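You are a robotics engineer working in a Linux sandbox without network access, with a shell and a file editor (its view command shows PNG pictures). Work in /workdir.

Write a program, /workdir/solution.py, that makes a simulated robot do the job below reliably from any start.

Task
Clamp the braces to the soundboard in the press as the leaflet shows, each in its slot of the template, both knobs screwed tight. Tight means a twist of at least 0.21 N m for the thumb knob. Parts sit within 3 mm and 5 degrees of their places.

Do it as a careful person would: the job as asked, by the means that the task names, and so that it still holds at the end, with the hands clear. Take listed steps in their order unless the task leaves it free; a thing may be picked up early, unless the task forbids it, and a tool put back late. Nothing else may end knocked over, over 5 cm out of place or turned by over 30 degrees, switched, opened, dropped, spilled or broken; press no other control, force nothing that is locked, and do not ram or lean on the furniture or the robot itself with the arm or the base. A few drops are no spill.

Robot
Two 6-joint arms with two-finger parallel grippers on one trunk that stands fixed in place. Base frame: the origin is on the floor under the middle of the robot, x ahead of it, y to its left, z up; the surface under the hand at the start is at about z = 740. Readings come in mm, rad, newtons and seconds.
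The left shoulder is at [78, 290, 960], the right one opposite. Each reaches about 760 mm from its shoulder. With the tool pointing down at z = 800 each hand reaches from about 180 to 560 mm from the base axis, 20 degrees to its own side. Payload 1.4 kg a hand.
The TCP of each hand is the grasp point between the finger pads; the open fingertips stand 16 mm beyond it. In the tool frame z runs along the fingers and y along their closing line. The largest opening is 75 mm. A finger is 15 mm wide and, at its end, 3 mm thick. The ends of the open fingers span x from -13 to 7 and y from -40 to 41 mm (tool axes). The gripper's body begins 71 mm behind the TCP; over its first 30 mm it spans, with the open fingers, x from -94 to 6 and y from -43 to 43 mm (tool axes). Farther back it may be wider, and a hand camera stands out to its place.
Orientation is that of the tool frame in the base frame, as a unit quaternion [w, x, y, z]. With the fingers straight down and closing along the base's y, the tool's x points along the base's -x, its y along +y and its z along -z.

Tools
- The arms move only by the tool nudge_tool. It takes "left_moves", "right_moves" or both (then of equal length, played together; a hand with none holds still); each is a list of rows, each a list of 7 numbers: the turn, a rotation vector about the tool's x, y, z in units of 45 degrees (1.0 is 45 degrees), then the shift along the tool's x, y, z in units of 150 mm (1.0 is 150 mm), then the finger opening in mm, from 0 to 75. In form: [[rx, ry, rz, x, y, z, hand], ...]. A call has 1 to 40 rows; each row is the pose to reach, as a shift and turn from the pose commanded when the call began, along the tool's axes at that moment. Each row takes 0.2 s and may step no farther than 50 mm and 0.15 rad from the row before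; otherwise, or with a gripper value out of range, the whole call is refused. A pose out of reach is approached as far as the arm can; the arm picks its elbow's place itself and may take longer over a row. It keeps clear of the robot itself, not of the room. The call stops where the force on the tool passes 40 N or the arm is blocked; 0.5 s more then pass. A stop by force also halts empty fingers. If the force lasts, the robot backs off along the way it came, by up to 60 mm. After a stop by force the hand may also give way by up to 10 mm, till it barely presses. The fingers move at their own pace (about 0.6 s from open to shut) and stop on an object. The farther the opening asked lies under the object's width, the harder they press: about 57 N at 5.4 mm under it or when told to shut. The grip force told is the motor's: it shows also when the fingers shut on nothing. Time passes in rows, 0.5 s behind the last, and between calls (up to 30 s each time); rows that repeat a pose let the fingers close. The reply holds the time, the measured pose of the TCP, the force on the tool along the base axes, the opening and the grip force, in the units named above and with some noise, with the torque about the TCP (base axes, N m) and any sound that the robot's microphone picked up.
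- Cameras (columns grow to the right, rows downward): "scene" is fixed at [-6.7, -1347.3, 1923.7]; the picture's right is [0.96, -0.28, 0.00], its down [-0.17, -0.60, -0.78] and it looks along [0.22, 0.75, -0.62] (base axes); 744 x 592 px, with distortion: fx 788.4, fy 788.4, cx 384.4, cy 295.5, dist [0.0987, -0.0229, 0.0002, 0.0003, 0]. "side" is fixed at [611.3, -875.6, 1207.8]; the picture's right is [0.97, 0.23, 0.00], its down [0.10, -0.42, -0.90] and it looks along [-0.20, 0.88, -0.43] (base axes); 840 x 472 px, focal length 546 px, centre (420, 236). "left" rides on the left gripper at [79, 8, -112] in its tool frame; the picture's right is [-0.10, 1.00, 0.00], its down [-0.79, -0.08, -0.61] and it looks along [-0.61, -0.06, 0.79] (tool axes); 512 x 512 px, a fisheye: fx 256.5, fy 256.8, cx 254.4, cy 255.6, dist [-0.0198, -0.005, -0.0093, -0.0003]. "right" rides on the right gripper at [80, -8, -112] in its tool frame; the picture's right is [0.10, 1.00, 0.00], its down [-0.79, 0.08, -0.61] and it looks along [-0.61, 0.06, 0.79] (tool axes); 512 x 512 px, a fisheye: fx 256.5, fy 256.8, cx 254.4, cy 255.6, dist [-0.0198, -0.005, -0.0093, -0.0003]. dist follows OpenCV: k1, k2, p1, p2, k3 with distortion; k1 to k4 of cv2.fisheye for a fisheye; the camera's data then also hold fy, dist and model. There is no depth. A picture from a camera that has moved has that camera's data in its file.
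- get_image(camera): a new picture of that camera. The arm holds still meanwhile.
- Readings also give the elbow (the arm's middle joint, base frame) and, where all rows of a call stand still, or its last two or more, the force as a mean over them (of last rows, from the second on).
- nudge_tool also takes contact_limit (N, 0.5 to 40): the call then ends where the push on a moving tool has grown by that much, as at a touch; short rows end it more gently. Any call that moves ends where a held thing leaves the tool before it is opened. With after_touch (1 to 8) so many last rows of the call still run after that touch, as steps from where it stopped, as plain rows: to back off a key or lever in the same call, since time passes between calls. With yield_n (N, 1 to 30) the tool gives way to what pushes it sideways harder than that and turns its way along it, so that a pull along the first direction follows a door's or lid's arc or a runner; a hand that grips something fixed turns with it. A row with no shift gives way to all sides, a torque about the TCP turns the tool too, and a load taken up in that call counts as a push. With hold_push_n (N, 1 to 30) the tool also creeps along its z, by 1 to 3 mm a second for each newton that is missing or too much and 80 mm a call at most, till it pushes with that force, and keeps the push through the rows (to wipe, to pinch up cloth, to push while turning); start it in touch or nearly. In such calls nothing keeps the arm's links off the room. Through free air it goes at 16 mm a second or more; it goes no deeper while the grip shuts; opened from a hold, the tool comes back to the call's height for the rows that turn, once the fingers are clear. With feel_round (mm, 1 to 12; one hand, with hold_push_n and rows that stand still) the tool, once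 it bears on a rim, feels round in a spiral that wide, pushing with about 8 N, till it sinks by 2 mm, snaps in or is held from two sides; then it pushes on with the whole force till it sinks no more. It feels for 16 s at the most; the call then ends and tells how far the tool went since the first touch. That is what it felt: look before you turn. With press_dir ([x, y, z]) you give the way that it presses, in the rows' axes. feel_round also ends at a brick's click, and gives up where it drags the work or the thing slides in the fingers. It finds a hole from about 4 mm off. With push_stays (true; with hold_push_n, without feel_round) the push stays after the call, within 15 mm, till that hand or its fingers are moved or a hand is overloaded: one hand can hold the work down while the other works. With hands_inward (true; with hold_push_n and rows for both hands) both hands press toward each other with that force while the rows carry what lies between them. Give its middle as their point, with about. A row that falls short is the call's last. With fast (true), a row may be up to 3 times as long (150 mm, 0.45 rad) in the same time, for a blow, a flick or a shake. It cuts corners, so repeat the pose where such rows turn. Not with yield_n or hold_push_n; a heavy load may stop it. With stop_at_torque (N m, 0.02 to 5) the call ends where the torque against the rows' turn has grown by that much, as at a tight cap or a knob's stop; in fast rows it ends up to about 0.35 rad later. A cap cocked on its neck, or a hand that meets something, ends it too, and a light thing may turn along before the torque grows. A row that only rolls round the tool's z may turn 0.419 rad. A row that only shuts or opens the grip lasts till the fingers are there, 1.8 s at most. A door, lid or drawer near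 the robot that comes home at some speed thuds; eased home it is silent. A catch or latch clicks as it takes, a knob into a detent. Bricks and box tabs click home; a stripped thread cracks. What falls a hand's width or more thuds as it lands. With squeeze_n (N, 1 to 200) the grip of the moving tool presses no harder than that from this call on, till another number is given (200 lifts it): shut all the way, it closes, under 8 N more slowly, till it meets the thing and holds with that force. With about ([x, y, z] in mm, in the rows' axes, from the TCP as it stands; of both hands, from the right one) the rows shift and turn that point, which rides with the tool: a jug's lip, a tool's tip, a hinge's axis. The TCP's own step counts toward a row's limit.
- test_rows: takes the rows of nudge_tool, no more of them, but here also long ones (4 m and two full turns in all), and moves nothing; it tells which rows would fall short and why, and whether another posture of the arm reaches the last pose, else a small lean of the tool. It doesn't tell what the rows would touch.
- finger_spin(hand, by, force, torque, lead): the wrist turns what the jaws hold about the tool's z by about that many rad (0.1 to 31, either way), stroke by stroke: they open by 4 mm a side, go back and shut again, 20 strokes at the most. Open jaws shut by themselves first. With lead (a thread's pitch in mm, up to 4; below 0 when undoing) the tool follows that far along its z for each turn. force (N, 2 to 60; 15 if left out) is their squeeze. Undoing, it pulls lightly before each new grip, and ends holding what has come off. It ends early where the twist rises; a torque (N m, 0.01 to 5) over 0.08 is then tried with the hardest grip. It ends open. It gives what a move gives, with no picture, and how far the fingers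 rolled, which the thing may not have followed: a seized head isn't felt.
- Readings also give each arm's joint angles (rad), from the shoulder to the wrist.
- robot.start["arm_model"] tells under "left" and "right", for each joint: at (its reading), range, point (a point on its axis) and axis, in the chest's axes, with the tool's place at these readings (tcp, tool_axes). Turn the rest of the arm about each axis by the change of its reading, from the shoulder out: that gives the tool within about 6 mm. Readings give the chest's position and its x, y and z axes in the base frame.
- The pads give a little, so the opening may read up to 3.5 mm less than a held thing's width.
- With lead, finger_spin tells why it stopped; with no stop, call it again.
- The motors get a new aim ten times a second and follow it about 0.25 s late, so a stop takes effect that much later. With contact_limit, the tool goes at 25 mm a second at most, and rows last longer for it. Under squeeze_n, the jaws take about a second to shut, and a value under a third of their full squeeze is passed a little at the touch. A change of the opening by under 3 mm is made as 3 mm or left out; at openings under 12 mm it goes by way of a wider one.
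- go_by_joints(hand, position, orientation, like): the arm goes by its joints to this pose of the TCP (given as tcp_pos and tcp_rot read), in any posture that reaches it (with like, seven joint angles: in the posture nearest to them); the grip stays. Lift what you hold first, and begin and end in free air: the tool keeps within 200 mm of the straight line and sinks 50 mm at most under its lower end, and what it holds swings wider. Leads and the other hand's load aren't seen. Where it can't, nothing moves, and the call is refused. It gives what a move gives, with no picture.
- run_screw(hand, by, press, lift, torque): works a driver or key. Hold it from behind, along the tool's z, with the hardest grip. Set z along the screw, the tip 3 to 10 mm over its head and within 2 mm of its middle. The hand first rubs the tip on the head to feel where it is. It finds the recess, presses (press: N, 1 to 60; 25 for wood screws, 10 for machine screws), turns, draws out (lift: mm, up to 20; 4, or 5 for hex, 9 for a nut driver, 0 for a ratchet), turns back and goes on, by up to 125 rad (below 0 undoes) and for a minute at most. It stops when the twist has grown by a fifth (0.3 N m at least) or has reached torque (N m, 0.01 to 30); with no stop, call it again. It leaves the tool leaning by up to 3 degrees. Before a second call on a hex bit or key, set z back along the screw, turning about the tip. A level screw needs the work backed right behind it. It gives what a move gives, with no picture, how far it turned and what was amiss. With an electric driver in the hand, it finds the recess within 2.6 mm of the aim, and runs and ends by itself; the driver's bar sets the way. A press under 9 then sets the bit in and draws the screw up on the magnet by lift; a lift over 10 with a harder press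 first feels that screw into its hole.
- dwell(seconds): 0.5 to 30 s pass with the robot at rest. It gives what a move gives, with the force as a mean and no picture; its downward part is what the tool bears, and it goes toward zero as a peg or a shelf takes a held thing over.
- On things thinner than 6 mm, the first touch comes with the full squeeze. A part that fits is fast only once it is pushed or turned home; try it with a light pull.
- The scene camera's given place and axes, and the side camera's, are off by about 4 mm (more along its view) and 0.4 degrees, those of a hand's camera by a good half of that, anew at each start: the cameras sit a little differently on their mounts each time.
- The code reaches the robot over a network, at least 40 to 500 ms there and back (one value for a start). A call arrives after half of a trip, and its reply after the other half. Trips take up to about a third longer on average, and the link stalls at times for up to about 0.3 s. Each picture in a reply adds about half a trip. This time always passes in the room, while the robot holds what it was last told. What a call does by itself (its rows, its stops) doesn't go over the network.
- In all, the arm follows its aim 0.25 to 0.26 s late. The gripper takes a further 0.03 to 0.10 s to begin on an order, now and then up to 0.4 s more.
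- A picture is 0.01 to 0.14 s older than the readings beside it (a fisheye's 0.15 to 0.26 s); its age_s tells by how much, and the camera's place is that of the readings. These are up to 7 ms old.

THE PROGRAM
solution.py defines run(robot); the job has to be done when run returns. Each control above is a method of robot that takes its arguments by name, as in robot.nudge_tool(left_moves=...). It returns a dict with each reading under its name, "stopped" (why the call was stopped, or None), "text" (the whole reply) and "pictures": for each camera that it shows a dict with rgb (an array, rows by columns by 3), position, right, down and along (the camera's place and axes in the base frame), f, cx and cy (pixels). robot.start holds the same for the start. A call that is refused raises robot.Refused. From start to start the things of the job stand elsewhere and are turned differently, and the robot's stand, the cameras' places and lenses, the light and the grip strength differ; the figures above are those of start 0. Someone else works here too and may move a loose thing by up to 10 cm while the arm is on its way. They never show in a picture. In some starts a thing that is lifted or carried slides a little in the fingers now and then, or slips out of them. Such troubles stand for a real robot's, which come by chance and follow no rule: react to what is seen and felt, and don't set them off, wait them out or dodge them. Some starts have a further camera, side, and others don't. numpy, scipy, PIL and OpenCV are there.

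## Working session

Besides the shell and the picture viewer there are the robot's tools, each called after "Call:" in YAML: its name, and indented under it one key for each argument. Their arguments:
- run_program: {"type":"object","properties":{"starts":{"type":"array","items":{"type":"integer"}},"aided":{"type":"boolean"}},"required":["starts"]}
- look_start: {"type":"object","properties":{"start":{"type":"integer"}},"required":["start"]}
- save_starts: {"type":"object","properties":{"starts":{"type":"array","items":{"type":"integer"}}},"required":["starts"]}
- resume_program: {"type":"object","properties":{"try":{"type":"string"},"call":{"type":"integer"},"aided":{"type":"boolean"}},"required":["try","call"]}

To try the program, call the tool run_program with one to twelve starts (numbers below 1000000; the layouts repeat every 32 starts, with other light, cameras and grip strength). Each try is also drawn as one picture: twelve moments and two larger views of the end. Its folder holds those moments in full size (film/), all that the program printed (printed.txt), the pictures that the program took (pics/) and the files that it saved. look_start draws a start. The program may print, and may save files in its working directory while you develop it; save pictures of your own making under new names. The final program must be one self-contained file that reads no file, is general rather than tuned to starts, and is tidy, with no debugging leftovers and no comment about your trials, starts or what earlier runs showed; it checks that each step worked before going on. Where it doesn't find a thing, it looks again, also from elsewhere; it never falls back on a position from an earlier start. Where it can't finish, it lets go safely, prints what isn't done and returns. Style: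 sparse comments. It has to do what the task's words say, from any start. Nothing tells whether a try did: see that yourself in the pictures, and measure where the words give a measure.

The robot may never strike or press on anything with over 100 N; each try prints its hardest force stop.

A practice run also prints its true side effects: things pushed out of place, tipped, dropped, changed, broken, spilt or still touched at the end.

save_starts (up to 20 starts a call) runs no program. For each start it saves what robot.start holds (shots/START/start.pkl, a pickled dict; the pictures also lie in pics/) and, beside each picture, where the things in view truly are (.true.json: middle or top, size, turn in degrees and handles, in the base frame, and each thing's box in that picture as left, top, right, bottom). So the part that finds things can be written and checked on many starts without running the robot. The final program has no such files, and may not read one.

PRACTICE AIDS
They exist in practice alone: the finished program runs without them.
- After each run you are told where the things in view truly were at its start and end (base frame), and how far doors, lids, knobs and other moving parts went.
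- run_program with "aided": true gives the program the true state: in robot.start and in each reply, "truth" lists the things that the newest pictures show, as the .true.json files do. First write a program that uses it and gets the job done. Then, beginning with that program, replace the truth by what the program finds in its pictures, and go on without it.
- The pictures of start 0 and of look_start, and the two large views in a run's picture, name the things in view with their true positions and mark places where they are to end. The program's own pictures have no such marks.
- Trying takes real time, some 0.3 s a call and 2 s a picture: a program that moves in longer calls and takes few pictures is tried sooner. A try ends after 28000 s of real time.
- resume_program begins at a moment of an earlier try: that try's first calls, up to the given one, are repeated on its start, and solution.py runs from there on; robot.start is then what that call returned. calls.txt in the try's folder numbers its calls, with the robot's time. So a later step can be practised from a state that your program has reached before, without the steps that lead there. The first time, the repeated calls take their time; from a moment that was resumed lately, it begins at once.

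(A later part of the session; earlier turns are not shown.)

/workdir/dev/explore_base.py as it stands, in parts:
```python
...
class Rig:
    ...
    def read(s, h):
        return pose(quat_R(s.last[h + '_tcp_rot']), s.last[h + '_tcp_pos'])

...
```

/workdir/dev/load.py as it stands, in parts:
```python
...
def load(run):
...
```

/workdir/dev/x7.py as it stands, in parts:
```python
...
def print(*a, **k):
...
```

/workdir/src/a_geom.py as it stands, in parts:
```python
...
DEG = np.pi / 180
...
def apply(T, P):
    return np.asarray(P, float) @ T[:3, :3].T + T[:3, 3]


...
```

```bash
cd /workdir; grep -n "" runs/056_start296/log.txt | sed -n 135,175p | cut -c1-200; sed -n 440,450p runs/056_start296/calls.txt | cut -c1-300; cat src/d_arm.py
```

```text
135:[795s c458 p130] scan [ 395. -478.] ['cros16@421,-494 0.89']
136:[808s c466 p131] ## Trouble: the fingers missed the cross brace
137:[819s c472 p132] press [568.87  -9.81] 90.4 [0.93] []
138:[823s c474 p133] scan [ 360. -469.] ['fan 16@371,-457 0.88', 'cros16@423,-490 0.86']
139:[831s c481 p136]    patch [1484. -172.  740.] -157 1871 20 far 1059
140:[831s c481 p136]    patch [76768. 33418.   740.] -156 331718 3800 far 83461
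141:[831s c481 p136]    patch [29417. 21696.   740.] -142 165464 1611 far 36427
142:[839s c487 p138]    patch [747. 120. 740.] 59 253 8 far 576
143:[839s c487 p138]    patch [1351. -678.  740.] 177 386 43 far 1058
144:[847s c493 p141]    patch [564.  93. 773.] -177 98 8 far 348
145:[865s c504 p145]    patch [544. 101. 773.] 176 46 8 far 254
146:[876s c512 p148] again cross brace [  -0.     -0.01   -3.    424.5  -499.7   740.34] []
147:[883s c516 p149] scan [ 397. -473.] ['cros16@421,-495 0.88']
148:[895s c523 p150] ## Trouble: the fingers missed the cross brace
149:[905s c529 p151] press [568.24  -9.77] 90.5 [0.92] []
150:[909s c531 p152] scan [ 359. -468.] ['cros16@423,-490 0.86']
151:[915s c536 p154]    patch [2265.  800.  740.] -145 907 129 far 2259
152:[915s c536 p154]    patch [ 1325. -1613.   740.] 139 326 44 far 1510
153:[917s c538 p155]    patch [97345. 42618.   740.] -156 338072 4410 far 106001
154:[924s c543 p157]    patch [604. -85. 773.] 57 61 7 far 357
155:[924s c543 p157]    patch [771. 167. 740.] 57 315 14 far 621
156:[924s c543 p157]    patch [1336. -676.  740.] 177 402 43 far 1046
157:[927s c545 p158]    patch [ 542. -125.  767.] -159 26 13 far 253
158:[927s c545 p158]    patch [ 575. -127.  773.] 112 53 26 far 256
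159:[927s c545 p158]    patch [592. -72. 773.] 98 64 8 far 295
160:[927s c545 p158]    patch [619. -66. 773.] 91 127 6 far 310
161:[927s c545 p158]    patch [569.  28. 773.] 134 26 14 far 363
162:[927s c545 p158]    patch [ 773. -133.  740.] 96 327 9 far 389
163:[927s c545 p158]    patch [ 812. -169.  740.] 94 101 29 far 409
164:[927s c545 p158]    patch [ 994. -499.  740.] 92 76 15 far 602
165:[950s c559 p164]    patch [538. 101. 773.] 174 26 8 far 251
166:[961s c567 p167] again cross brace [  -0.     -0.     -3.    424.63 -499.4   740.09] []
167:[968s c571 p168] scan [ 395. -475.] ['cros16@422,-495 0.89']
168:[978s c577 p169] ## Trouble: the fingers missed the cross brace
169:[989s c583 p170] press [568.68  -9.6 ] 90.4 [0.94] []
170:[993s c585 p171] scan [ 358. -468.] ['cros16@424,-490 0.86']
171:[1001s c592 p174]    patch [88381. 38297.   740.] -156 339186 3616 far 96056
172:[1008s c597 p176]    patch [ 594. -105.  773.] 51 29 7 far 344
173:[1008s c597 p176]    patch [756. 136. 740.] 58 271 9 far 593
174:[1008s c597 p176]    patch [1356. -677.  740.] 178 384 44 far 1065
175:[1016s c603 p179]    patch [563.  93. 773.] -178 96 5 far 347
440 767.6 s nudge_tool
441 767.7 s get_image
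442 770.5 s nudge_tool
443 772.0 s nudge_tool
444 773.4 s nudge_tool
445 775.4 s nudge_tool
446 776.4 s nudge_tool
447 777.6 s nudge_tool
448 778.8 s nudge_tool
449 782.0 s nudge_tool
450 782.8 s go_by_joints


# The arms

class Model:
    """Where a hand truly is: the read chain with a displaced base, joint offsets, sag, gains and a camera mount."""
    DOUBT = np.r_[np.array([1, 1, 2]) * DEG, 8, 8, 8, np.array([2.5] * 5 + [1, 1, 4, 4] + [.2] * 6 + [.2] * 3) * DEG, .7, .7, .7]
    PLAY = np.array([.13, .04, .04, .06, .13, .13]) * DEG

    def __init__(self, hand):
        self.hand, self.mount = hand, MOUNT[hand]
        self.par, self.cov = np.zeros(len(self.DOUBT)), np.diag(self.DOUBT ** 2)

    def load(self, q):
        """Gravity's torque on each joint, roughly."""
        T, p, axes = chain(self.hand, q)
        centres = np.array([(p[1] + p[2]) / 2, (p[2] + p[3]) / 2, p[3], p[4] + 40 * T[:3, 2]])
        masses = np.array([[1.2, 1, .4, 1], [0, 1, .4, 1], [0, 0, 0, 1], [0, 0, 0, 1]]) / 1000
        arms = centres[None] - p[1:5, None]
        return np.r_[0, ((axes[1:5, 1:2] * arms[..., 0] - axes[1:5, 0:1] * arms[..., 1]) * masses).sum(1), 0]

    def terms(self, q):
        return np.c_[np.eye(6)[:, 1:], np.diag(self.load(q))[:, 1:5], np.diag(q - [0, .8, 1.3, .7, 1.57, 0])]

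    def base(self):
        return shift(*SHOULDER[self.hand]) @ twist(self.par[:6]) @ shift(*-SHOULDER[self.hand])

    def chain(self, q):
        T, p, axes = chain(self.hand, q + self.terms(q) @ self.par[6:-6])
        base = self.base()
        return base @ T, screws(apply(base, p), axes @ base[:3, :3].T)

    def tool(self, q):
        return self.chain(q)[0]

    def eye(self):
        return self.mount @ twist(self.par[-6:])

    def camera(self, q):
        """The camera's pose, its derivatives by the parameters, and its scatter from play, as twists in the room."""
        T, S = self.chain(q)
        T = T @ self.eye()
        J = np.c_[adjoint(shift(*SHOULDER[self.hand])), S @ self.terms(q), adjoint(T)]
        return T, J, (S * self.PLAY ** 2) @ S.T + carried(spread(.04, .2), T)

    def solve(self, T):
        """The joint readings at which the tool is at T, or as near as the arm gets."""
        q = np.clip(joints(self.hand, T)[0], Q_MIN, Q_MAX)
        for _ in range(3):
            q = np.clip(joints(self.hand, T @ inv(self.tool(q)) @ chain(self.hand, q)[0])[0], Q_MIN, Q_MAX)
        return q


def calibrate(models, views, press):
    """Fits both arms' models and the press's place to views (hand, joints, fit, z); those with a z only tell level and height."""
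    n = len(Model.DOUBT)
    prior = np.diag(np.r_[Model.DOUBT, Model.DOUBT, .3, 100, 100] ** -2.0)
    for _ in range(3):
        H, g = prior.copy(), -prior @ np.r_[models['left'].par, models['right'].par, 0, 0, 0]
        for hand, q, fit, z in views:
            T, J, scatter = models[hand].camera(q)
            seen = T @ fit.C
            X = press if z is None else flat(*seen[:2, 3], z, yaw_of(seen))
            A = adjoint(inv(X))
            cov = A @ scatter @ A.T + np.linalg.inv(fit.info + np.linalg.inv(spread(20, 200)))
            if z is not None:
                cov += spread(np.array([.15, .15, 60]), [500, 500, .6])
            D = np.zeros((6, 2 * n + 3))
            D[:, (0 if hand == 'left' else n):][:, :n] = A @ J
            D[2:5, -3:] = -np.eye(3) * (z is None)
            r, W = untwist(inv(X) @ seen), np.linalg.inv(cov)
            predicted = cov + A @ J @ models[hand].cov @ J.T @ A.T
            W /= max(1, r @ np.linalg.solve(predicted, r) / 20)
            H += D.T @ W @ D
            g -= D.T @ W @ r
        cov = np.linalg.inv(H)
        x = cov @ g
        for hand, at in (('left', 0), ('right', n)):
            models[hand].par += x[at:at + n]
        press = press @ flat(x[-2], x[-1], 0, x[-3])
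    cov = np.linalg.inv(H[:-3, :-3])
    models['left'].cov, models['right'].cov = cov[:n, :n], cov[n:, n:]
    return press


class Arm:
    """Moves one arm by its joints and leads each of them past its friction."""
    SCATTER = np.array([.1, .16, .26, .2, .13, .13]) * DEG
    FRICTION, LOAD_FRICTION, SAG = np.array([[.49, .47, .69, .57, .76, .64], [0, .97, 0, 3.9, 5, 0], [0, .22, .22, .9, 5.5, 0]]) * DEG
    GIVE = np.array([0, .56, .85, 4.5, 4.6, 4.5]) * DEG / 1000
    SUBSETS = [np.array(s, bool) for s in itertools.product((0, 1), repeat=6)]

    def __init__(self, robot, hand):
        self.robot, self.hand, self.model = robot, hand, Model(hand)
        self.drag, self.bias = np.zeros(6), np.zeros(6)
        self.opening, self.held, self.fingers = 75.0, None, []
        self.gains = white_balance(Picture(robot.start['pictures'][hand]), hand)
        self.note(robot.start)
        self.aim = self.q.copy()

    def note(self, reply):
        q = np.array(reply[self.hand + '_joint angles'], float)[[0, 1, 3, 4, 5, 6]]
        T, points, axes = chain(self.hand, q)
        J = np.cross(axes, T[:3, 3] - points).T
        miss = reply[self.hand + '_tcp_pos'] - T[:3, 3]
        self.q = q + np.linalg.solve(J.T @ J + np.eye(6) * 300 ** 2, J.T @ miss)
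        self.width = float(reply[self.hand + '_width'])
        self.force, self.torque = np.array(reply[self.hand + '_force']), np.array(reply[self.hand + '_ft_torque'])

    def tool(self):
        return self.model.tool(self.q)

    def stretched(self):
        """Whether the elbow is so nearly straight that it is slow to take up a new aim."""
        return bool(self.q[2] < CRANK + 36 * DEG)

    def holds(self):
        return bool(self.held) and self.width > self.held.grasp.span - 5

    def twist_about(self, point):
        """The torque on the tool about the vertical through a point."""
        return self.torque[2] + np.cross(self.tool()[:3, 3] - point, self.force)[2] / 1000

    def anchor(self):
        """Sets the commanded pose to the present one; only in free air."""
        q = np.clip(self.q, Q_MIN, Q_MAX)
        T = chain(self.hand, q)[0]
        x, y, z, w = Rotation.from_matrix(T[:3, :3]).as_quat().tolist()
        self.note(self.robot.go_by_joints(hand=self.hand, position=T[:3, 3].tolist(), orientation=[w, x, y, z], like=np.insert(q, 2, 0).tolist()))
        self.aim = q

    def send(self, aims, pace=1.0, **options):
        """Plays joint aims, with rows in between where a step would be too long."""
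        path, last = [], self.aim
        for aim in np.clip(aims, Q_MIN, Q_MAX):
            poses = [chain(self.hand, q)[0] for q in np.linspace(last, aim, 5)]
            steps = np.array([untwist(inv(a) @ b) for a, b in zip(poses, poses[1:])])
            n = 4 * max(np.linalg.norm(steps[:, :3], axis=1).max() / .135, np.linalg.norm(steps[:, 3:], axis=1).max() / 44) / pace
            path += list(np.linspace(last, aim, int(n) + 2)[1:])
            last = aim
        while path:
            back, rows = inv(chain(self.hand, self.aim)[0]), []
            for q in path[:40]:
                x = untwist(back @ chain(self.hand, q)[0])
                if np.linalg.norm(x[:3]) > 2.9:
                    break
                rows.append([*(x[:3] / (45 * DEG)).tolist(), *(x[3:] / 150).tolist(), float(self.opening)])
            reply = self.robot.nudge_tool(**{self.hand + '_moves': rows}, **options)
            self.note(reply)
            self.aim, path = path[len(rows) - 1], path[len(rows):]
            if reply['stopped'] or 'out of reach' in reply['text']:
                self.aim = self.q.copy()
                raise Trouble(f"the {self.hand} arm was stopped: {reply['stopped'] or 'out of reach'}")

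    def led(self, q, way=0):
        """The aim that drags the joints to q while they move the given way, or rests them there."""
        load = self.model.load(q)
        aim = q + way * (self.FRICTION + self.LOAD_FRICTION * np.abs(load) + self.drag) - self.SAG * load + self.bias
        if self.held:
            T, points, axes = chain(self.hand, q)
            aim += self.GIVE * self.held.shape.weight * np.cross(axes, (T @ self.held.X)[:3, 3] - points)[:, 2]
        return aim

    def leading(self, path):
        """Aims for joint waypoints, with the friction taken up beforehand."""
        aims, last = [], self.q
        for q in path:
            way = np.sign(q - last) * (np.abs(q - last) > .02 * DEG)
            aims += [self.led(last + (q - last) * .02, way), self.led(q, way)]
            last = q
        return aims, way

    def follow(self, path, pace=1.0, learn=True):
        start, (aims, way), repeats = self.q, self.leading(path), 3 if self.stretched() else 1
        self.send(aims + [aims[-1]] * repeats + [self.led(path[-1])] * repeats, pace)
        if learn:
            stuck = np.abs(self.q - start) < .3 * np.abs(path[-1] - start)
            miss = np.clip(path[-1] - self.q + .15 * DEG * way * stuck, -.5 * DEG, .5 * DEG)
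            self.drag = np.clip(self.drag + .12 * miss * way, -.25 * DEG, .6 * DEG)
            self.bias = np.clip(self.bias + .18 * miss * np.abs(way), -DEG, DEG)

    def relax(self):
        """Stops pushing on whatever is in the way."""
        self.send([self.led(self.q)] * 2)

    def line(self, T, step=25.0):
        start = self.tool()
        turn, move = rvec(T[:3, :3] @ start[:3, :3].T), T[:3, 3] - start[:3, 3]
        n = 1 + int(max(np.linalg.norm(move) / step, np.linalg.norm(turn) / .2))
        return [self.model.solve(pose(rot(turn * k / n) @ start[:3, :3], start[:3, 3] + move * k / n)) for k in range(1, n + 1)]

    def rise(self, height, pace=.25):
        self.follow(self.line(shift(z=height) @ self.tool()), pace)

    def dipped(self, q, depth):
        """The joint angles that put the tool lower by the shoulder alone."""
        T, S = self.model.chain(q)
        return q - np.eye(6)[1] * depth / (adjoint(shift(*-T[:3, 3])) @ S)[5, 1]

    def motion(self, points):
        """Where points of the tool's frame are, how they move with the joints, and how the tool turns."""
        T, S = self.model.chain(self.q)
        P = apply(T, points)
        return P, np.stack([S[3:] + np.cross(S[:3].T, p).T for p in P]), S[:3]

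    def mend(self, measure, within, tries):
        """Creeps, by the joints that do it best, till the error is small; measure gives it with its derivative."""
        for k in range(tries):
            error, J = measure()
            if np.linalg.norm(error) < within * (1 + .6 * k / tries):
                break
            options = []
            for use in self.SUBSETS[1:]:
                step = np.zeros(6)
                step[use] = np.linalg.solve(J[:, use].T @ J[:, use] + np.eye(use.sum()) * 60, J[:, use].T @ error)
                step = np.clip(self.q + step, Q_MIN, Q_MAX) - self.q
                options.append((np.sum((error - J @ step) ** 2) + .6 * np.sum((J[:, use] * self.SCATTER[use]) ** 2), step))
            left, step = min(options, key=lambda o: o[0])
            if left > error @ error:
                break
            self.follow([self.q + step], .3)

    def settle(self, goal, within=1.0, weights=(.4, .4, .5, 1, 1, .8), tries=4):
        """Brings the fingertips to their place; the weights are per degree and per mm."""
        tip, W = np.array([[0, 0, 12.0]]), np.asarray(weights) / [DEG, DEG, DEG, 1, 1, 1]

        def measure():
            P, J, turn = self.motion(tip)
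            return W * np.r_[rvec(goal[:3, :3] @ self.tool()[:3, :3].T), (apply(goal, tip) - P)[0]], W[:, None] * np.vstack([turn, J[0]])

        self.mend(measure, within, tries)

    def grip(self, opening, **options):
        self.opening = float(np.clip(opening, 0, 75))
        self.send([self.aim if self.stretched() else self.led(self.q)] * 2, **options)

    def look(self):
        """A picture from this hand's camera, with the gripper masked."""
        for _ in range(6 * self.stretched()):
            q = self.q
            self.note(self.robot.dwell(seconds=.5))
            if np.abs(self.q - q).max() < .2 * DEG:
                break
        pic = Picture(self.robot.get_image(camera=self.hand)['pictures'][self.hand], self.gains)
        pic.q, pic.hand = self.q.copy(), self.hand
        if self.width > 70 and len(self.fingers) < 7:
            self.learn_mount(pic)
        self.place_camera(pic)
        return pic.without(pic.shadow(finger_lumps(self.width) + BODY, inv(self.model.mount), 2))

    def place_camera(self, pic):
        pic.T, J, scatter = self.model.camera(pic.q)
        pic.cov = J @ self.model.cov @ J.T + scatter

    def learn_mount(self, pic):
        mount = MOUNT[self.hand]
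        fit = Fit(pic, finger_edges(self.width), inv(mount), carried(spread(.2, 1.7), mount))
        if fit.share > .7:
            self.fingers.append(untwist(mount @ fit.C))
            self.model.mount = inv(twist(np.median(self.fingers, 0))) @ mount
```

```bash
cd /workdir; cat dev/ck.py; cat dev/load.py; cat > dev/t296.py <<'EOF'
exec(open('/workdir/dev/st.py').read())
run=sys.argv[1]; a,b_=int(sys.argv[2]),int(sys.argv[3])
R=pickle.load(open(f'/workdir/runs/{run}/rec.pkl','rb'))
for h,t,q,aim,w,F,Tq,c,T in R['calls']:
    if a<=c<=b_: print(c,h,round(t,1),'q',(q/DEG).round(1),'aim-q',((aim-q)/DEG).round(1),'w',round(w,1),'F',np.round(F,0),'tip',apply(T,(2,0,14)).round(1),'y',T[:3,1].round(2),'z',T[:3,2].round(2))
EOF
python dev/t296.py 056_start296 439 448; python dev/t296.py 056_start296 458 466
```

```text
exec(open('/workdir/dev/plan.py').read().split("if __name__")[0])
_h=open('/workdir/dev/hook.py').read()
class Counted: pass
exec(_h[_h.index('def thaw'):_h.index('def checkpoint')])
def ck(path):
    return thaw(pickle.load(open('/workdir/runs/'+path,'rb'))[1],{},None)
exec(open('/workdir/dev/e.py').read().replace('__file__','"/workdir/dev/e.py"'))
def load(run):
    R=pickle.load(open(f'/workdir/runs/{run}/rec.pkl','rb'))
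    files=[f for f in sorted(glob.glob(f'/workdir/runs/{run}/pics/*.png'),key=lambda f:int(os.path.basename(f).split('_')[0])) if not os.path.basename(f).startswith('000') and ('left' in f or 'right' in f)]
    def get(i):
        m=R['pics'][i]
        f=files[i-len(R['pics'])]
        pic=Picture(dict(rgb=cv2.imread(f)[...,::-1],f=m['f'][0],fy=m['f'][1],cx=m['c'][0],cy=m['c'][1],dist=m['k']),m.get('gains',1.0))
        pic.T,pic.cov,pic.q,pic.hand,pic.meta=m['T'],m['cov'],m['q'],m['hand'],m
        return pic.without(pic.shadow(finger_lumps(m['width'])+BODY,inv(m['mount']),2))
    return R,get
def truth(start):
    out={}
    for f in glob.glob(f'/workdir/shots/{start%32}/pics/*.true.json'):
        d=json.load(open(f))
        for t in (d['things'] if isinstance(d,dict) and 'things' in d else d):
            out[json.dumps({k:v for k,v in t.items() if 'box' not in k},sort_keys=True)]=t
    return list(out.values())
def crop(pic,items,uv,half=40,k=3,gain=1.5,label='',mask=False):
    im=draw(pic,items,k,gain,mask); im=np.pad(im,((half*k,half*k),(half*k,half*k),(0,0)))
    x,y=(np.clip(511-np.round(uv),0,511)*k).astype(int); im=im[y:y+2*half*k,x:x+2*half*k].copy()
    cv2.putText(im,label,(2,12),0,.42,(255,255,0),1)
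    return im
def shapes_by_len():
    return {len(s.edges.P):s for s in [PRESS,BOARD,TEMPLATE,CAUL,KNOB,*LYING.values(),*UPRIGHT.values()]}
def shown(get,i,k=2,only=None,gain=1.4):
    pic=get(i); S=shapes_by_len()
    return draw(pic,[(S[f['E']].edges.coloured((0,0,0)),f['C']) for f in pic.meta['fits'] if f['E'] in S and (only is None or S[f['E']] in only)],k,gain,label=str(i))
def calls(R,a,b,X=None):
    for c in R['calls']:
        if a<=c[7]<=b:
            T=c[8] if X is None else inv(X)@c[8]
            print(c[7],f'{c[1]:.1f}',apply(T,[2,0,14]).round(1),f'w{c[4]:.1f}','F',np.array(c[5]),'M',np.array(c[6]),'lag',((c[3]-c[2])/DEG).round(1))
def held_view(run,ids,half=60,k=4,both=False):
    R,get=load(run); S=shapes_by_len(); out=[]
    for i in ids:
        pic=get(i); F=pic.meta['fits']
        items=[(S[f['E']].edges.coloured((0,0,0)),f['C']) for f in F if f["E"] in S]
        out.append(crop(pic,items if both else items[:1],pic.lens(F[0]['C'][None,:3,3])[0],half,k,1.4,f'{run[4:]} {i}'))
    return out
def over_view(run,ids,half=70,k=3):
    R,get=load(run); S=shapes_by_len(); out=[]
    for i in ids:
        pic=get(i); F=pic.meta['fits']; H=[f for f in F if f['E'] in S and S[f['E']] in SMALL]
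        items=[(S[H[0]['E']].edges.coloured((0,0,0)),H[0]['C'])] if H else []
        items+=[(TEMPLATE.edges,f['C']) for f in F if f['E'] not in S and f['E']>200]
        out.append(crop(pic,items,pic.lens((H or F)[0]['C'][None,:3,3])[0],half,k,1.4,f'{run[4:]} {i}'))
    return out
440 right 767.6 q [-36.1  16.7 122.3   9.4  67.7 -34.6] aim-q [  9.   41.3 -73.7  58.9  23.6  39.1] w 48.0 F [ 0.  1. -1.] tip [ 405.9 -496.3  820.5] y [-0.13  0.99 -0.  ] z [ 0.57  0.08 -0.82]
442 right 770.5 q [-36.2  25.6 124.5  -1.2  68.2 -35.2] aim-q [ 0.3 -8.7 -2.8 10.7 -0.4  0.3] w 23.0 F [ 0.  0. -0.] tip [ 408.5 -501.4  765.2] y [-0.13  0.99 -0.  ] z [ 0.56  0.07 -0.82]
443 right 772.0 q [-36.4  25.6 124.4  -1.6  68.2 -34.9] aim-q [ 0.1  0.  -0.3  0.3 -0.4 -0.3] w 23.0 F [ 0. -0.  1.] tip [ 409.7 -503.2  766. ] y [-0.13  0.99 -0.01] z [ 0.57  0.07 -0.82]
444 right 773.4 q [-36.3  25.6 124.4  -1.6  67.6 -35.1] aim-q [ 0.1 -0.2 -0.2  0.1  0.4  0.4] w 23.0 F [-1.  1. -0.] tip [ 410.7 -501.3  766.3] y [-0.14  0.99 -0.  ] z [ 0.57  0.08 -0.82]
445 right 775.4 q [-36.3  27.7 124.9  -3.7  68.  -35.3] aim-q [-0.1 -2.  -0.8  2.1 -0.4  0.2] w 23.0 F [ 0. -2.  0.] tip [ 408.9 -501.6  753. ] y [-0.14  0.99 -0.  ] z [ 0.57  0.08 -0.82]
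446 right 776.4 q [-36.3  27.7 124.9  -3.7  68.  -35.3] aim-q [ 0.1 -0.  -0.4 -0.  -0.2  0.1] w 0.0 F [ 2. -1. -0.] tip [ 408.8 -501.8  753. ] y [-0.14  0.99 -0.  ] z [ 0.57  0.08 -0.82]
447 right 777.6 q [-36.3  27.6 124.9  -3.7  68.  -35.3] aim-q [ 0.1 -0.1 -0.3 -0.  -0.2  0. ] w 23.0 F [ 2. -0.  0.] tip [ 408.8 -501.9  753.2] y [-0.14  0.99 -0.  ] z [ 0.57  0.08 -0.82]
448 right 778.8 q [-36.3  27.6 125.   -3.7  68.  -35.3] aim-q [ 0.  -0.1 -0.3  0.  -0.2  0. ] w 31.0 F [ 0. -0.  0.] tip [ 408.6 -501.7  753.1] y [-0.14  0.99 -0.  ] z [ 0.57  0.08 -0.82]
459 right 799.5 q [-35.6  16.8 122.4   9.1  68.2 -34.3] aim-q [  8.9  41.5 -74.   59.3  23.2  38.8] w 48.0 F [-1.  1. -0.] tip [ 407.1 -494.4  819.3] y [-0.13  0.99 -0.  ] z [ 0.57  0.07 -0.82]
461 right 801.9 q [-36.2  26.1 123.9  -0.8  67.5 -35. ] aim-q [ 0.5 -9.2 -2.  10.2  0.4  0.3] w 23.0 F [-0. -0. -0.] tip [ 410.1 -499.7  764.1] y [-0.14  0.99  0.01] z [ 0.56  0.09 -0.82]
462 right 803.3 q [-36.2  26.1 123.9  -0.8  68.1 -35.4] aim-q [-0.  -0.4  0.1 -0.4 -0.3  0.1] w 23.0 F [ 0. -1. -0.] tip [ 409.5 -501.5  763.8] y [-0.14  0.99 -0.  ] z [ 0.56  0.08 -0.82]
463 right 805.1 q [-36.3  27.6 124.9  -3.4  67.9 -35.2] aim-q [ 0.1 -1.8 -1.2  2.5  0.  -0.2] w 23.0 F [ 1.  0. -0.] tip [ 408.1 -500.5  752.9] y [-0.14  0.99  0.  ] z [ 0.56  0.08 -0.82]
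464 right 806.5 q [-36.3  27.6 124.9  -4.1  67.9 -35.4] aim-q [ 0.1 -0.1 -0.4  0.4 -0.1  0.1] w 23.0 F [ 1. -0. -0.] tip [ 410.4 -502.6  753.9] y [-0.14  0.99 -0.01] z [ 0.57  0.07 -0.82]
465 right 807.5 q [-36.4  27.6 124.9  -4.1  67.8 -35.4] aim-q [ 0.1 -0.2 -0.2  0.2 -0.   0.1] w 0.0 F [ 2. -0. -2.] tip [ 410.4 -502.6  754. ] y [-0.14  0.99 -0.01] z [ 0.57  0.07 -0.82]
466 right 808.5 q [-36.3  27.6 125.   -4.1  67.9 -35.4] aim-q [ 0.  -0.2 -0.3 -0.  -0.1 -0. ] w 23.0 F [-0.  0.  0.] tip [ 410.3 -502.4  753.9] y [-0.14  0.99 -0.01] z [ 0.57  0.07 -0.82]
```

```bash
cd /workdir; cat src/b_vision.py; cat src/e_find.py
```

```text
# Pictures and edges

GAMMA = 1.75


class Picture:
    """A fisheye picture. T is the camera's pose, cov its uncertainty, free the pixels that are not covered."""

    def __init__(self, data, gains=1.0):
        self.img = np.ascontiguousarray(data['rgb'] * gains, np.float32)
        self.f = np.array([data['f'], data['fy']], float)
        self.c = np.array([data['cx'], data['cy']], float)
        self.k = np.array(data['dist'], float)
        h, w = self.img.shape[:2]
        self.free = (np.hypot(*np.meshgrid(np.arange(w) - self.c[0], np.arange(h) - self.c[1])) < 1.02 * self.f[0]).astype(np.uint8)
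        self.T, self.cov = np.eye(4), np.zeros((6, 6))

    def stretch(self, angle):
        u, k = np.minimum(angle, 1.3) ** 2, self.k
        return 1 + u * (k[0] + u * (k[1] + u * (k[2] + u * k[3])))

    def lens(self, P):
        r = np.hypot(P[:, 0], P[:, 1]) + 1e-9
        angle = np.arctan2(r, P[:, 2])
        return P[:, :2] * (angle * self.stretch(angle) / r)[:, None] * self.f + self.c

    def project(self, P):
        return self.lens(apply(inv(self.T), np.reshape(P, (-1, 3))))

    def on_plane(self, uv, z):
        d = (np.reshape(uv, (-1, 2)) - self.c) / self.f
        angle = r = np.hypot(d[:, 0], d[:, 1]) + 1e-9
        for _ in range(5):
            angle = r / self.stretch(angle)
        ray = np.c_[d * (np.sin(angle) / r)[:, None], np.cos(angle)] @ self.T[:3, :3].T
        return self.T[:3, 3] + ray * ((z - self.T[2, 3]) / np.minimum(ray[:, 2], -1e-3))[:, None]

    def sample(self, uv, img=None, mode=cv2.INTER_LINEAR):
        uv = np.asarray(uv, np.float32)
        return cv2.remap(self.img if img is None else img, uv[..., 0], uv[..., 1], mode)

    def ortho(self, T, xs, ys):
        """Colours on a grid in the plane of T, and where they are seen."""
        X, Y = np.meshgrid(xs, ys)
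        uv = self.project(apply(T, np.c_[X.ravel(), Y.ravel(), np.zeros(X.size)])).reshape(*X.shape, 2)
        return self.sample(uv), self.sample(uv, self.free, cv2.INTER_NEAREST) > 0

    def shadow(self, lumps, C, grow=0):
        """The pixels covered by convex lumps of points that lie at C in the camera's frame."""
        mask = np.zeros_like(self.free)
        for points in lumps:
            uv = np.clip(self.lens(apply(C, points)), -900, 1400)
            cv2.fillConvexPoly(mask, cv2.convexHull(np.round(uv * 8).astype(np.int32)), 1, shift=3)
        return cv2.dilate(mask, cv2.getStructuringElement(cv2.MORPH_ELLIPSE, (2 * grow + 1,) * 2))

    def without(self, mask):
        pic = object.__new__(Picture)
        pic.__dict__.update(self.__dict__, free=self.free & (mask == 0))
        return pic


class Edges:
    """Points on a body's edges: place, tangent, the normals of both faces, colour step and kind."""
    OUTLINE, MARK, LINE = range(3)

    def __init__(self, P, T, N1, N2, w, kind):
        self.P, self.T, self.N1, self.N2, self.w = (np.broadcast_to(np.asarray(a, float), (len(P), 3)) for a in (P, T, N1, N2, w))
        self.kind = np.broadcast_to(kind, len(P))

    def fields(self):
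        return self.P, self.T, self.N1, self.N2, self.w, self.kind

    def __add__(self, other):
        return Edges(*map(np.concatenate, zip(self.fields(), other.fields())))

    def __getitem__(self, keep):
        return Edges(*(a[keep] for a in self.fields()))

    def raised(self, z):
        return Edges(self.P + UP * z, *self.fields()[1:])

    def coloured(self, w):
        return Edges(*self.fields()[:4], w, self.kind)


def ring(poly, z, w, kind=Edges.MARK, step=3.0, up=1.0):
    """Edges along a level polygon that has its matter on the left."""
    p, t = resample(poly, step, 1.0)
    return Edges(lifted(p, z), lifted(t, 0), UP * up, lifted(t[:, ::-1] * [1, -1], 0), w, kind)


def prism(poly, z0, z1, w, step=3.0):
    return ring(poly, z1, w, Edges.OUTLINE, step) + ring(poly, z0, w, Edges.OUTLINE, step, -1.0)


def moulded(poly, profile, w, step):
    """Silhouette edges of a body whose outline is inset by so much at each height."""
    p, t = resample(poly, step, 1.0 + profile[-1][0])
    out = lifted(t[:, ::-1] * [1, -1], 0)
    normals = [-UP] + [out * rise + UP * inward for inward, rise in unit(np.diff(profile, axis=0))] + [UP]
    rings = [Edges(lifted(p, z) - out * inset, lifted(t, 0), a, b, w, Edges.OUTLINE) for (inset, z), a, b in zip(profile, normals, normals[1:])]
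    return sum(rings[1:], rings[0])


def stroke(a, b, n, facing, out, w, kind=Edges.MARK):
    return Edges(np.linspace(a, b, n), unit(np.subtract(b, a)), facing, out, w, kind)


def block(a, b, h, foot, w):
    """Edges of an upright block with a chamfer (inset, height) round its foot; its ends get as many points as its sides."""
    edges = [stroke((x, y, foot[1] + 1.2), (x, y, h - 1.5), max(2, int(h / 1.5) - 2), (np.sign(x), 0, 0), (0, np.sign(y), 0), w, Edges.OUTLINE)
             for x, y in rect(a, b)]
    for k, (length, across, step) in enumerate([(b, a, .7), (a, b, 5)] * 2):
        out, along = rz(k * np.pi / 2).T[:2]
        slope = unit(out * foot[1] - UP * foot[0])
        for inset, z, *faces, kind in ((foot[0], 0, -UP, slope, Edges.OUTLINE), (0, foot[1], slope, out, Edges.OUTLINE), (0, h, UP, out, Edges.MARK)):
            middle, half = out * (across / 2 - inset) + UP * z, along * (length / 2 - 1.2 - inset)
            edges.append(stroke(middle - half, middle + half, int(length / step), *faces, w, kind))
    return sum(edges[1:], edges[0])


def rounded(size, middle, r, w):
    """Silhouette edges of a box with rounded edges."""
    half, edges = np.array(size) / 2 - r, []
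    for k, step in enumerate((3, 1.2, 1.2)):
        along, u, v = np.roll(np.eye(3), -k, 0)
        for angle in np.arange(15, 360, 30) * DEG:
            one, out, two = (u * np.cos(angle + d) + v * np.sin(angle + d) for d in (-15 * DEG, 0, 15 * DEG))
            centre = middle + half * np.sign(out) + r * out
            edges.append(stroke(centre - half * along, centre + half * along, int(2 * half[k] / step), one, two, w, Edges.OUTLINE))
    return sum(edges[1:], edges[0])


def locate(pic, E, C):
    """Indices, pixels, outward normals and pose derivatives of the edges that face the camera."""
    eye = inv(C)[:3, 3] - E.P
    one, two = (eye * E.N1).sum(1) > 0, (eye * E.N2).sum(1) > 0
    X = apply(C, E.P)
    uv = pic.lens(X)
    free = pic.sample(uv[None], pic.free, cv2.INTER_NEAREST)[0] > 0
    idx = np.flatnonzero(np.where(E.kind == Edges.OUTLINE, one != two, one) & free)
    X, uv = X[idx], uv[idx]
    D = np.stack([(pic.lens(X + e) - uv) / .01 for e in np.eye(3) * .01], 2) @ C[:3, :3]
    n = unit(np.einsum('nij,nj->ni', D, E.T[idx])[:, ::-1] * [1, -1] + 1e-12)
    g = np.einsum('ni,nij->nj', n, D)
    out = E.N2[idx] + E.N1[idx] * (E.kind[idx] == Edges.OUTLINE)[:, None]
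    sign = np.where((g * out).sum(1) < 0, -1.0, 1.0)[:, None]
    return idx, uv, n * sign, np.c_[np.cross(E.P[idx], g), g] * sign


def find_edges(pic, uv, n, w, line, reach):
    """Offset along n and strength of the best colour step, or dark line, near each pixel; where w is zero any step counts."""
    s = np.arange(-reach - 1.5, reach + 1.6, .5)
    grid = uv[:, None] + s[None, :, None] * n[:, None]
    along = n[:, None, ::-1] * [1, -1]
    v = sum(pic.sample(grid + k * along) for k in (-1.2, 0, 1.2)) / 3
    if reach < 4:
        level = v.mean(1, keepdims=True) + 5
        v = level * (v / level) ** GAMMA / GAMMA
    v = v[:, :-2] * .25 + v[:, 1:-1] * .5 + v[:, 2:] * .25
    step = np.where(line[:, None, None], v[:, :-4] + v[:, 4:] - 2 * v[:, 2:-2], (v[:, :-4] + v[:, 1:-3] - v[:, 3:-1] - v[:, 4:]) / 2)
    score = np.where(w.any(1)[:, None], np.einsum('nsc,nc->ns', step, w), .6 * np.linalg.norm(step, axis=2))
    s = s[3:-3]
    free = pic.sample(grid[:, 3:-3], pic.free, cv2.INTER_NEAREST) > 0
    peak = np.zeros_like(free)
    peak[:, 1:-1] = (score[:, 1:-1] >= score[:, :-2]) & (score[:, 1:-1] > score[:, 2:]) & free[:, :-2] & free[:, 2:]
    i = np.arange(len(uv))
    j = np.clip((np.where(peak, score, 0) * np.exp(-(s / reach) ** 2)).argmax(1), 1, len(s) - 2)
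    a, b, c = score[i, j - 1], score[i, j], score[i, j + 1]
    return s[j] + .25 * np.clip((a - c) / np.minimum(a - 2 * b + c, -1e-6), -1, 1), np.where(peak[i, j], b, 0)


class Fit:
    """A body's pose C in the camera's frame, found from its edges; cov is the doubt about the guess, in the body's frame."""

    def __init__(self, pic, E, guess, cov, reach=None):
        self.C, self.info, self.cov, self.good, self.share = guess, np.zeros((6, 6)), cov, 0, 0.0
        prior = np.linalg.inv(cov)
        idx, uv, n, J = locate(pic, E, guess)
        if len(idx) < 8:
            return
        if reach is None:
            reach = min(36, 2.5 * np.sqrt(np.einsum('ni,ij,nj->n', J, cov, J).mean()))
        for reach in [r for r in (36, 25, 16, 10, 6, 4) if r < reach * 1.3] + [3, 2]:
            idx, uv, n, J = locate(pic, E, self.C)
            if len(idx) < 8:
                return
            off, strength = find_edges(pic, uv, n, E.w[idx], E.kind[idx] == Edges.LINE, reach)
            so_far, x = untwist(inv(guess) @ self.C), np.zeros(6)
            for soft in (reach * .6, reach * .3, reach * .2, max(reach * .12, .4)):
                weight = (strength > 3) / (1 + ((off - J @ x) / soft) ** 2) ** 2 / max(soft, .7) ** 2
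                info = (J.T * weight) @ J
                x = np.linalg.solve(info + prior, (J.T * weight) @ off - prior @ so_far)
            self.C = self.C @ twist(x)
        good = (strength > 3) & (np.abs(off - J @ x) < .8)
        self.info, self.cov = info, np.linalg.inv(info + prior)
        self.good, self.share = int(good.sum()), float(good.mean())
        self.seen, self.hits, self.strength = idx, good, strength


# Finding things

def table_green(pic):
    img = pic.img[pic.free > 0]
    green = img[(img[:, 1] > 1.12 * img[:, 0]) & (img[:, 1] > 1.05 * img[:, 2])]
    return np.median(green, 0) if len(green) > 300 else np.array([55.0, 85.0, 60.0])


def ramp(value, middle, half):
    return np.clip((value - middle) / half, -1, 1)


def orange(img, green):
    return ramp((img[..., 0] - img[..., 1]) / (img[..., 0] + img[..., 1] + 30), .24, .06)


def wooden(img, green):
    return np.minimum(ramp((img[..., 0] - img[..., 1]) / green[1], .12, .12), -orange(img, green))


def pale(img, green):
    red, level, blue = np.log((img + 4) / (green + 4)).transpose(2, 0, 1)
    return np.minimum(ramp(level - 2 * (red - blue), -.78, .15), ramp(red - level, .28, .06))


def stencil(shape, yaw, cell):
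    """Weights that like the shape's colour within its outline and dislike it around and in its holes."""
    half = int((np.linalg.norm(shape.outline, axis=1).max() + 16) / cell)

    def filled(polys):
        mask = np.zeros((2 * half + 1,) * 2, np.uint8)
        cv2.fillPoly(mask, [np.round((p @ rz(yaw)[:2, :2].T / cell + half) * 8).astype(np.int32) for p in polys], 1, shift=3)
        return mask

    body, holes = filled([shape.outline]), filled(shape.holes)
    around = cv2.dilate(body, np.ones((7, 7), np.uint8)) - body
    return sum(k * m.astype(np.float32) / max(1, m.sum()) for k, m in ((.5, body - holes), (-.35, around), (-.15, holes)))


def guesses(pic, shape, z, cue, count=4, cell=4.0):
    """The most likely level poses of a large thing that stands at height z."""
    xs, ys = np.arange(100, 900, cell), np.arange(-760, 760, cell)
    img, seen = pic.ortho(shift(z=z + shape.top), xs, ys)
    votes = (cue(img, table_green(pic)) * seen).astype(np.float32)
    found = []
    for yaw in np.arange(0, 360, 6) * DEG:
        _, score, _, (i, j) = cv2.minMaxLoc(cv2.filter2D(votes, -1, stencil(shape, yaw, cell), borderType=cv2.BORDER_CONSTANT))
        found.append((score, flat(xs[i], ys[j], z, yaw)))
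    best = []
    for score, X in sorted(found, key=lambda f: -f[0]):
        if score > .3 and all(apart(X, B) > 25 or abs(yaw_of(inv(B) @ X)) > 20 * DEG for B in best):
            best.append(X)
    return best[:count]


def fit_at(pic, edges, X, doubt):
    """Fits edges near the pose X in the room; the fit's X is the pose as this arm's model sees it."""
    fit = Fit(pic, edges, inv(pic.T) @ X, doubt + carried(pic.cov, inv(X)))
    fit.X = pic.T @ fit.C
    return fit


def on_table(move, turn, height=.3):
    return spread(np.array([.1, .1, turn]), np.array([move, move, height]))


def levelled(X, z):
    return flat(X[0, 3], X[1, 3], z, yaw_of(X))


def search(pic, shape, z, cue):
    fits = [fit_at(pic, shape.edges, X, on_table(5, 3)) for X in guesses(pic, shape, z, cue)]
    fits = [f for f in fits if f.share > .55 and f.good > .25 * len(shape.edges.P) / 2]
    return max(fits, key=lambda f: f.good * f.share, default=None)


# Redness and blueness of the things, as logarithms against the mat's colour.
PALETTE = {'mat': [(0, 0), (.06, -.08)], 'knob': [(.24, .17)], 'holder': [(.45, .12), (.56, .04)], 'template': [(1.15, -.9)],
           'cross brace': [(.38, -.12), (.46, -.27)], 'fan brace': [(.62, -.23), (.69, -.38), (.78, -.6)],
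           'tail block': [(.8, -.05), (.92, -.18), (1.02, -.35)]}


def table_top(pic, mat):
    """The pixels within the outline of the mat; the floor beyond has the colour of wood."""
    mask, pixels = np.zeros_like(mat), np.argwhere(cv2.erode(mat, np.ones((5, 5))))[:, ::-1]
    if len(pixels) > 100:
        hull = cv2.convexHull(np.clip(pic.on_plane(pixels, TABLE)[:, :2], -1200, 1200).astype(np.float32))[:, 0]
        cv2.fillPoly(mask, [np.round(pic.project(lifted(resample(hull, 4)[0], TABLE))).astype(np.int32)], 1)
    return mask


def stuff(pic):
    """For each name in the palette, the pixels on the table that have its colour."""
    img = np.log((cv2.GaussianBlur(pic.img, (0, 0), .9) + 4) / (table_green(pic) + 4)).astype(np.float32)
    red, blue = img[..., 0] - img[..., 1], img[..., 2] - img[..., 1]
    gaps = np.array([np.min([(red - r) ** 2 + (blue - b) ** 2 for r, b in hues], 0) for hues in PALETTE.values()])
    nearest = gaps.argmin(0)
    table = table_top(pic, (nearest == 0) & pic.free)
    masks = {name: (nearest == k) & table for k, name in enumerate(PALETTE)}
    masks['knob'] &= img[..., 1] < 0
    return masks


def moments(pic, pixels, z):
    """Level pose, length and width of a patch that is taken to lie at height z."""
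    P = pic.on_plane(pixels, z)[:, :2]
    spreads, axes = np.linalg.eigh(np.cov(P.T))
    return flat(*P.mean(0), z, np.arctan2(axes[1, 1], axes[0, 1])), *np.sqrt(12 * np.abs(spreads[::-1]))


def patches(pic, mask):
    mask = cv2.morphologyEx(cv2.morphologyEx(mask, cv2.MORPH_OPEN, np.ones((3, 3))), cv2.MORPH_CLOSE, np.ones((5, 5)))
    count, labels, stats, _ = cv2.connectedComponentsWithStats(mask & pic.free, connectivity=4)
    return [(labels == k).astype(np.uint8) for k in range(1, count) if 50 < stats[k, 4] < 20000]


def judged(pic, masks, shape, fit):
    """Gives a fit its merit: how well the shape's colour fills its silhouette and ends there, and how its top's edges agree."""
    body = pic.shadow(shape.lumps, fit.C)
    inner, rim, outer = (op(body, np.ones((k, k))) & pic.free for op, k in ((cv2.erode, 3), (cv2.dilate, 5), (cv2.dilate, 11)))
    fit.shape, fit.merit, around = shape, 0.0, outer - rim
    if fit.good >= 15 and inner.sum() > 20:
        filled, spilt = ((masks[shape.name] & part).sum() / inner.sum() for part in (inner, around))
        top = fit.hits[shape.edges.P[fit.seen, 2] > shape.top - 1]
        fit.merit = (.55 * filled + .35 * top.sum() / max(1, len(top)) + .1 * fit.share - 1.5 * spilt) * (.35 + .65 * (body & pic.free).sum() / body.sum())
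        ground = masks['mat'] if shape is KNOB else masks['mat'] | masks['holder']
        fit.merit *= min(1, .3 + (ground & around).sum() / max(1, around.sum()))
    return fit


def fit_patch(pic, masks, shape, patch):
    """Fits a small part, on the mat or in the holder, to a patch of its colour."""
    around = cv2.dilate(patch, np.ones((9, 9)))
    in_holder = shape.name in SIZES and (around & masks['holder']).sum() > 1.5 * (around & masks['mat']).sum()
    z, doubt = (TABLE + 4, 1.2) if in_holder else (TABLE, .4)
    goal = moments(pic, cv2.findNonZero(patch), z + shape.top / 2)[0]
    X = levelled(goal, z)
    for _ in range(3):
        body = pic.shadow(shape.lumps, inv(pic.T) @ X) & pic.free
        if body.sum() > 20:
            now = moments(pic, cv2.findNonZero(body), z + shape.top / 2)[0]
            turn = (yaw_of(goal) - yaw_of(now) + np.pi / 2) % np.pi - np.pi / 2
            X = shift(*goal[:3, 3] - now[:3, 3]) @ X @ flat(yaw=turn * (shape is not KNOB))
    return judged(pic, masks, shape, fit_at(pic, shape.edges, X, on_table(1.5, 2, doubt)))


def foot_side(pic, fit, shape):
    """Whether a lying brace, seen from its side, has its foot towards +y or -y: the chamfer there makes a second crease."""
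    eye, ys, misfits = inv(fit.C)[:3, 3], np.arange(-11, 12.5, .25), {}
    near, run = np.sign(eye[1]), (abs(eye[1]) - 8) / (eye[2] - shape.top)
    profile = pic.ortho(fit.X @ shift(z=shape.top), np.arange(-24, 25.), near * ys)[0].mean(1)
    for foot, steps in ((near, [-7.7, 8.3 - FOOT[1], 8.1 + FOOT[0] * run]), (-near, [-7.5, 8.1])):
        bands = [np.c_[np.ones(len(ys)), np.tanh((ys[:, None] - steps - offset) / blur)] for offset in np.arange(-2, 2, .1) for blur in (.7, .9, 1.1, 1.3)]
        misfits[foot] = len(steps) * min(np.linalg.lstsq(B, profile, rcond=None)[1].sum() for B in bands)
    return min(misfits, key=misfits.get)


def find_small(pic, masks):
    fits = []
    for name in [KNOB.name, *SIZES]:
        for patch in patches(pic, masks[name]):
            X, length, width = moments(pic, cv2.findNonZero(patch), TABLE + 10)
            if X[0, 3] > 170 and np.linalg.norm(pic.T[:3, 3] - X[:3, 3]) < 480 and width < 55:
                fits += [fit_patch(pic, masks, s, patch) for s in SMALL if s.name == name and .45 < length / np.ptp(s.outline[:, 0]) < 1.9]
    kept = []
    for fit in sorted(fits, key=lambda f: -f.merit):
        if fit.merit > .55 and all(apart(fit.X, k.X) > 14 for k in kept):
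            kept.append(fit)
    return kept


def arrivals(pic, before):
    """The patches where something lies that an earlier picture from the same place did not show."""
    def tones(img):
        red, green, blue = cv2.split(np.log(cv2.GaussianBlur(img, (0, 0), .9) + 12))
        return cv2.merge([red - green, blue - green, .35 * green])

    grid = np.indices(pic.free.shape)[::-1].transpose(1, 2, 0)
    uv = before.project(pic.on_plane(grid, TABLE + 20)).reshape(grid.shape)
    now, then, near, masks = tones(pic.img), tones(before.sample(uv)), np.ones((3, 3)), stuff(pic)
    then += np.median((now - then)[pic.free > 0], 0)
    differs = np.linalg.norm(now - np.clip(now, cv2.erode(then, near), cv2.dilate(then, near)), axis=2) > .07
    return patches(pic, differs & before.sample(uv, before.free, cv2.INTER_NEAREST) & ~(masks['mat'] | masks['holder']))
```

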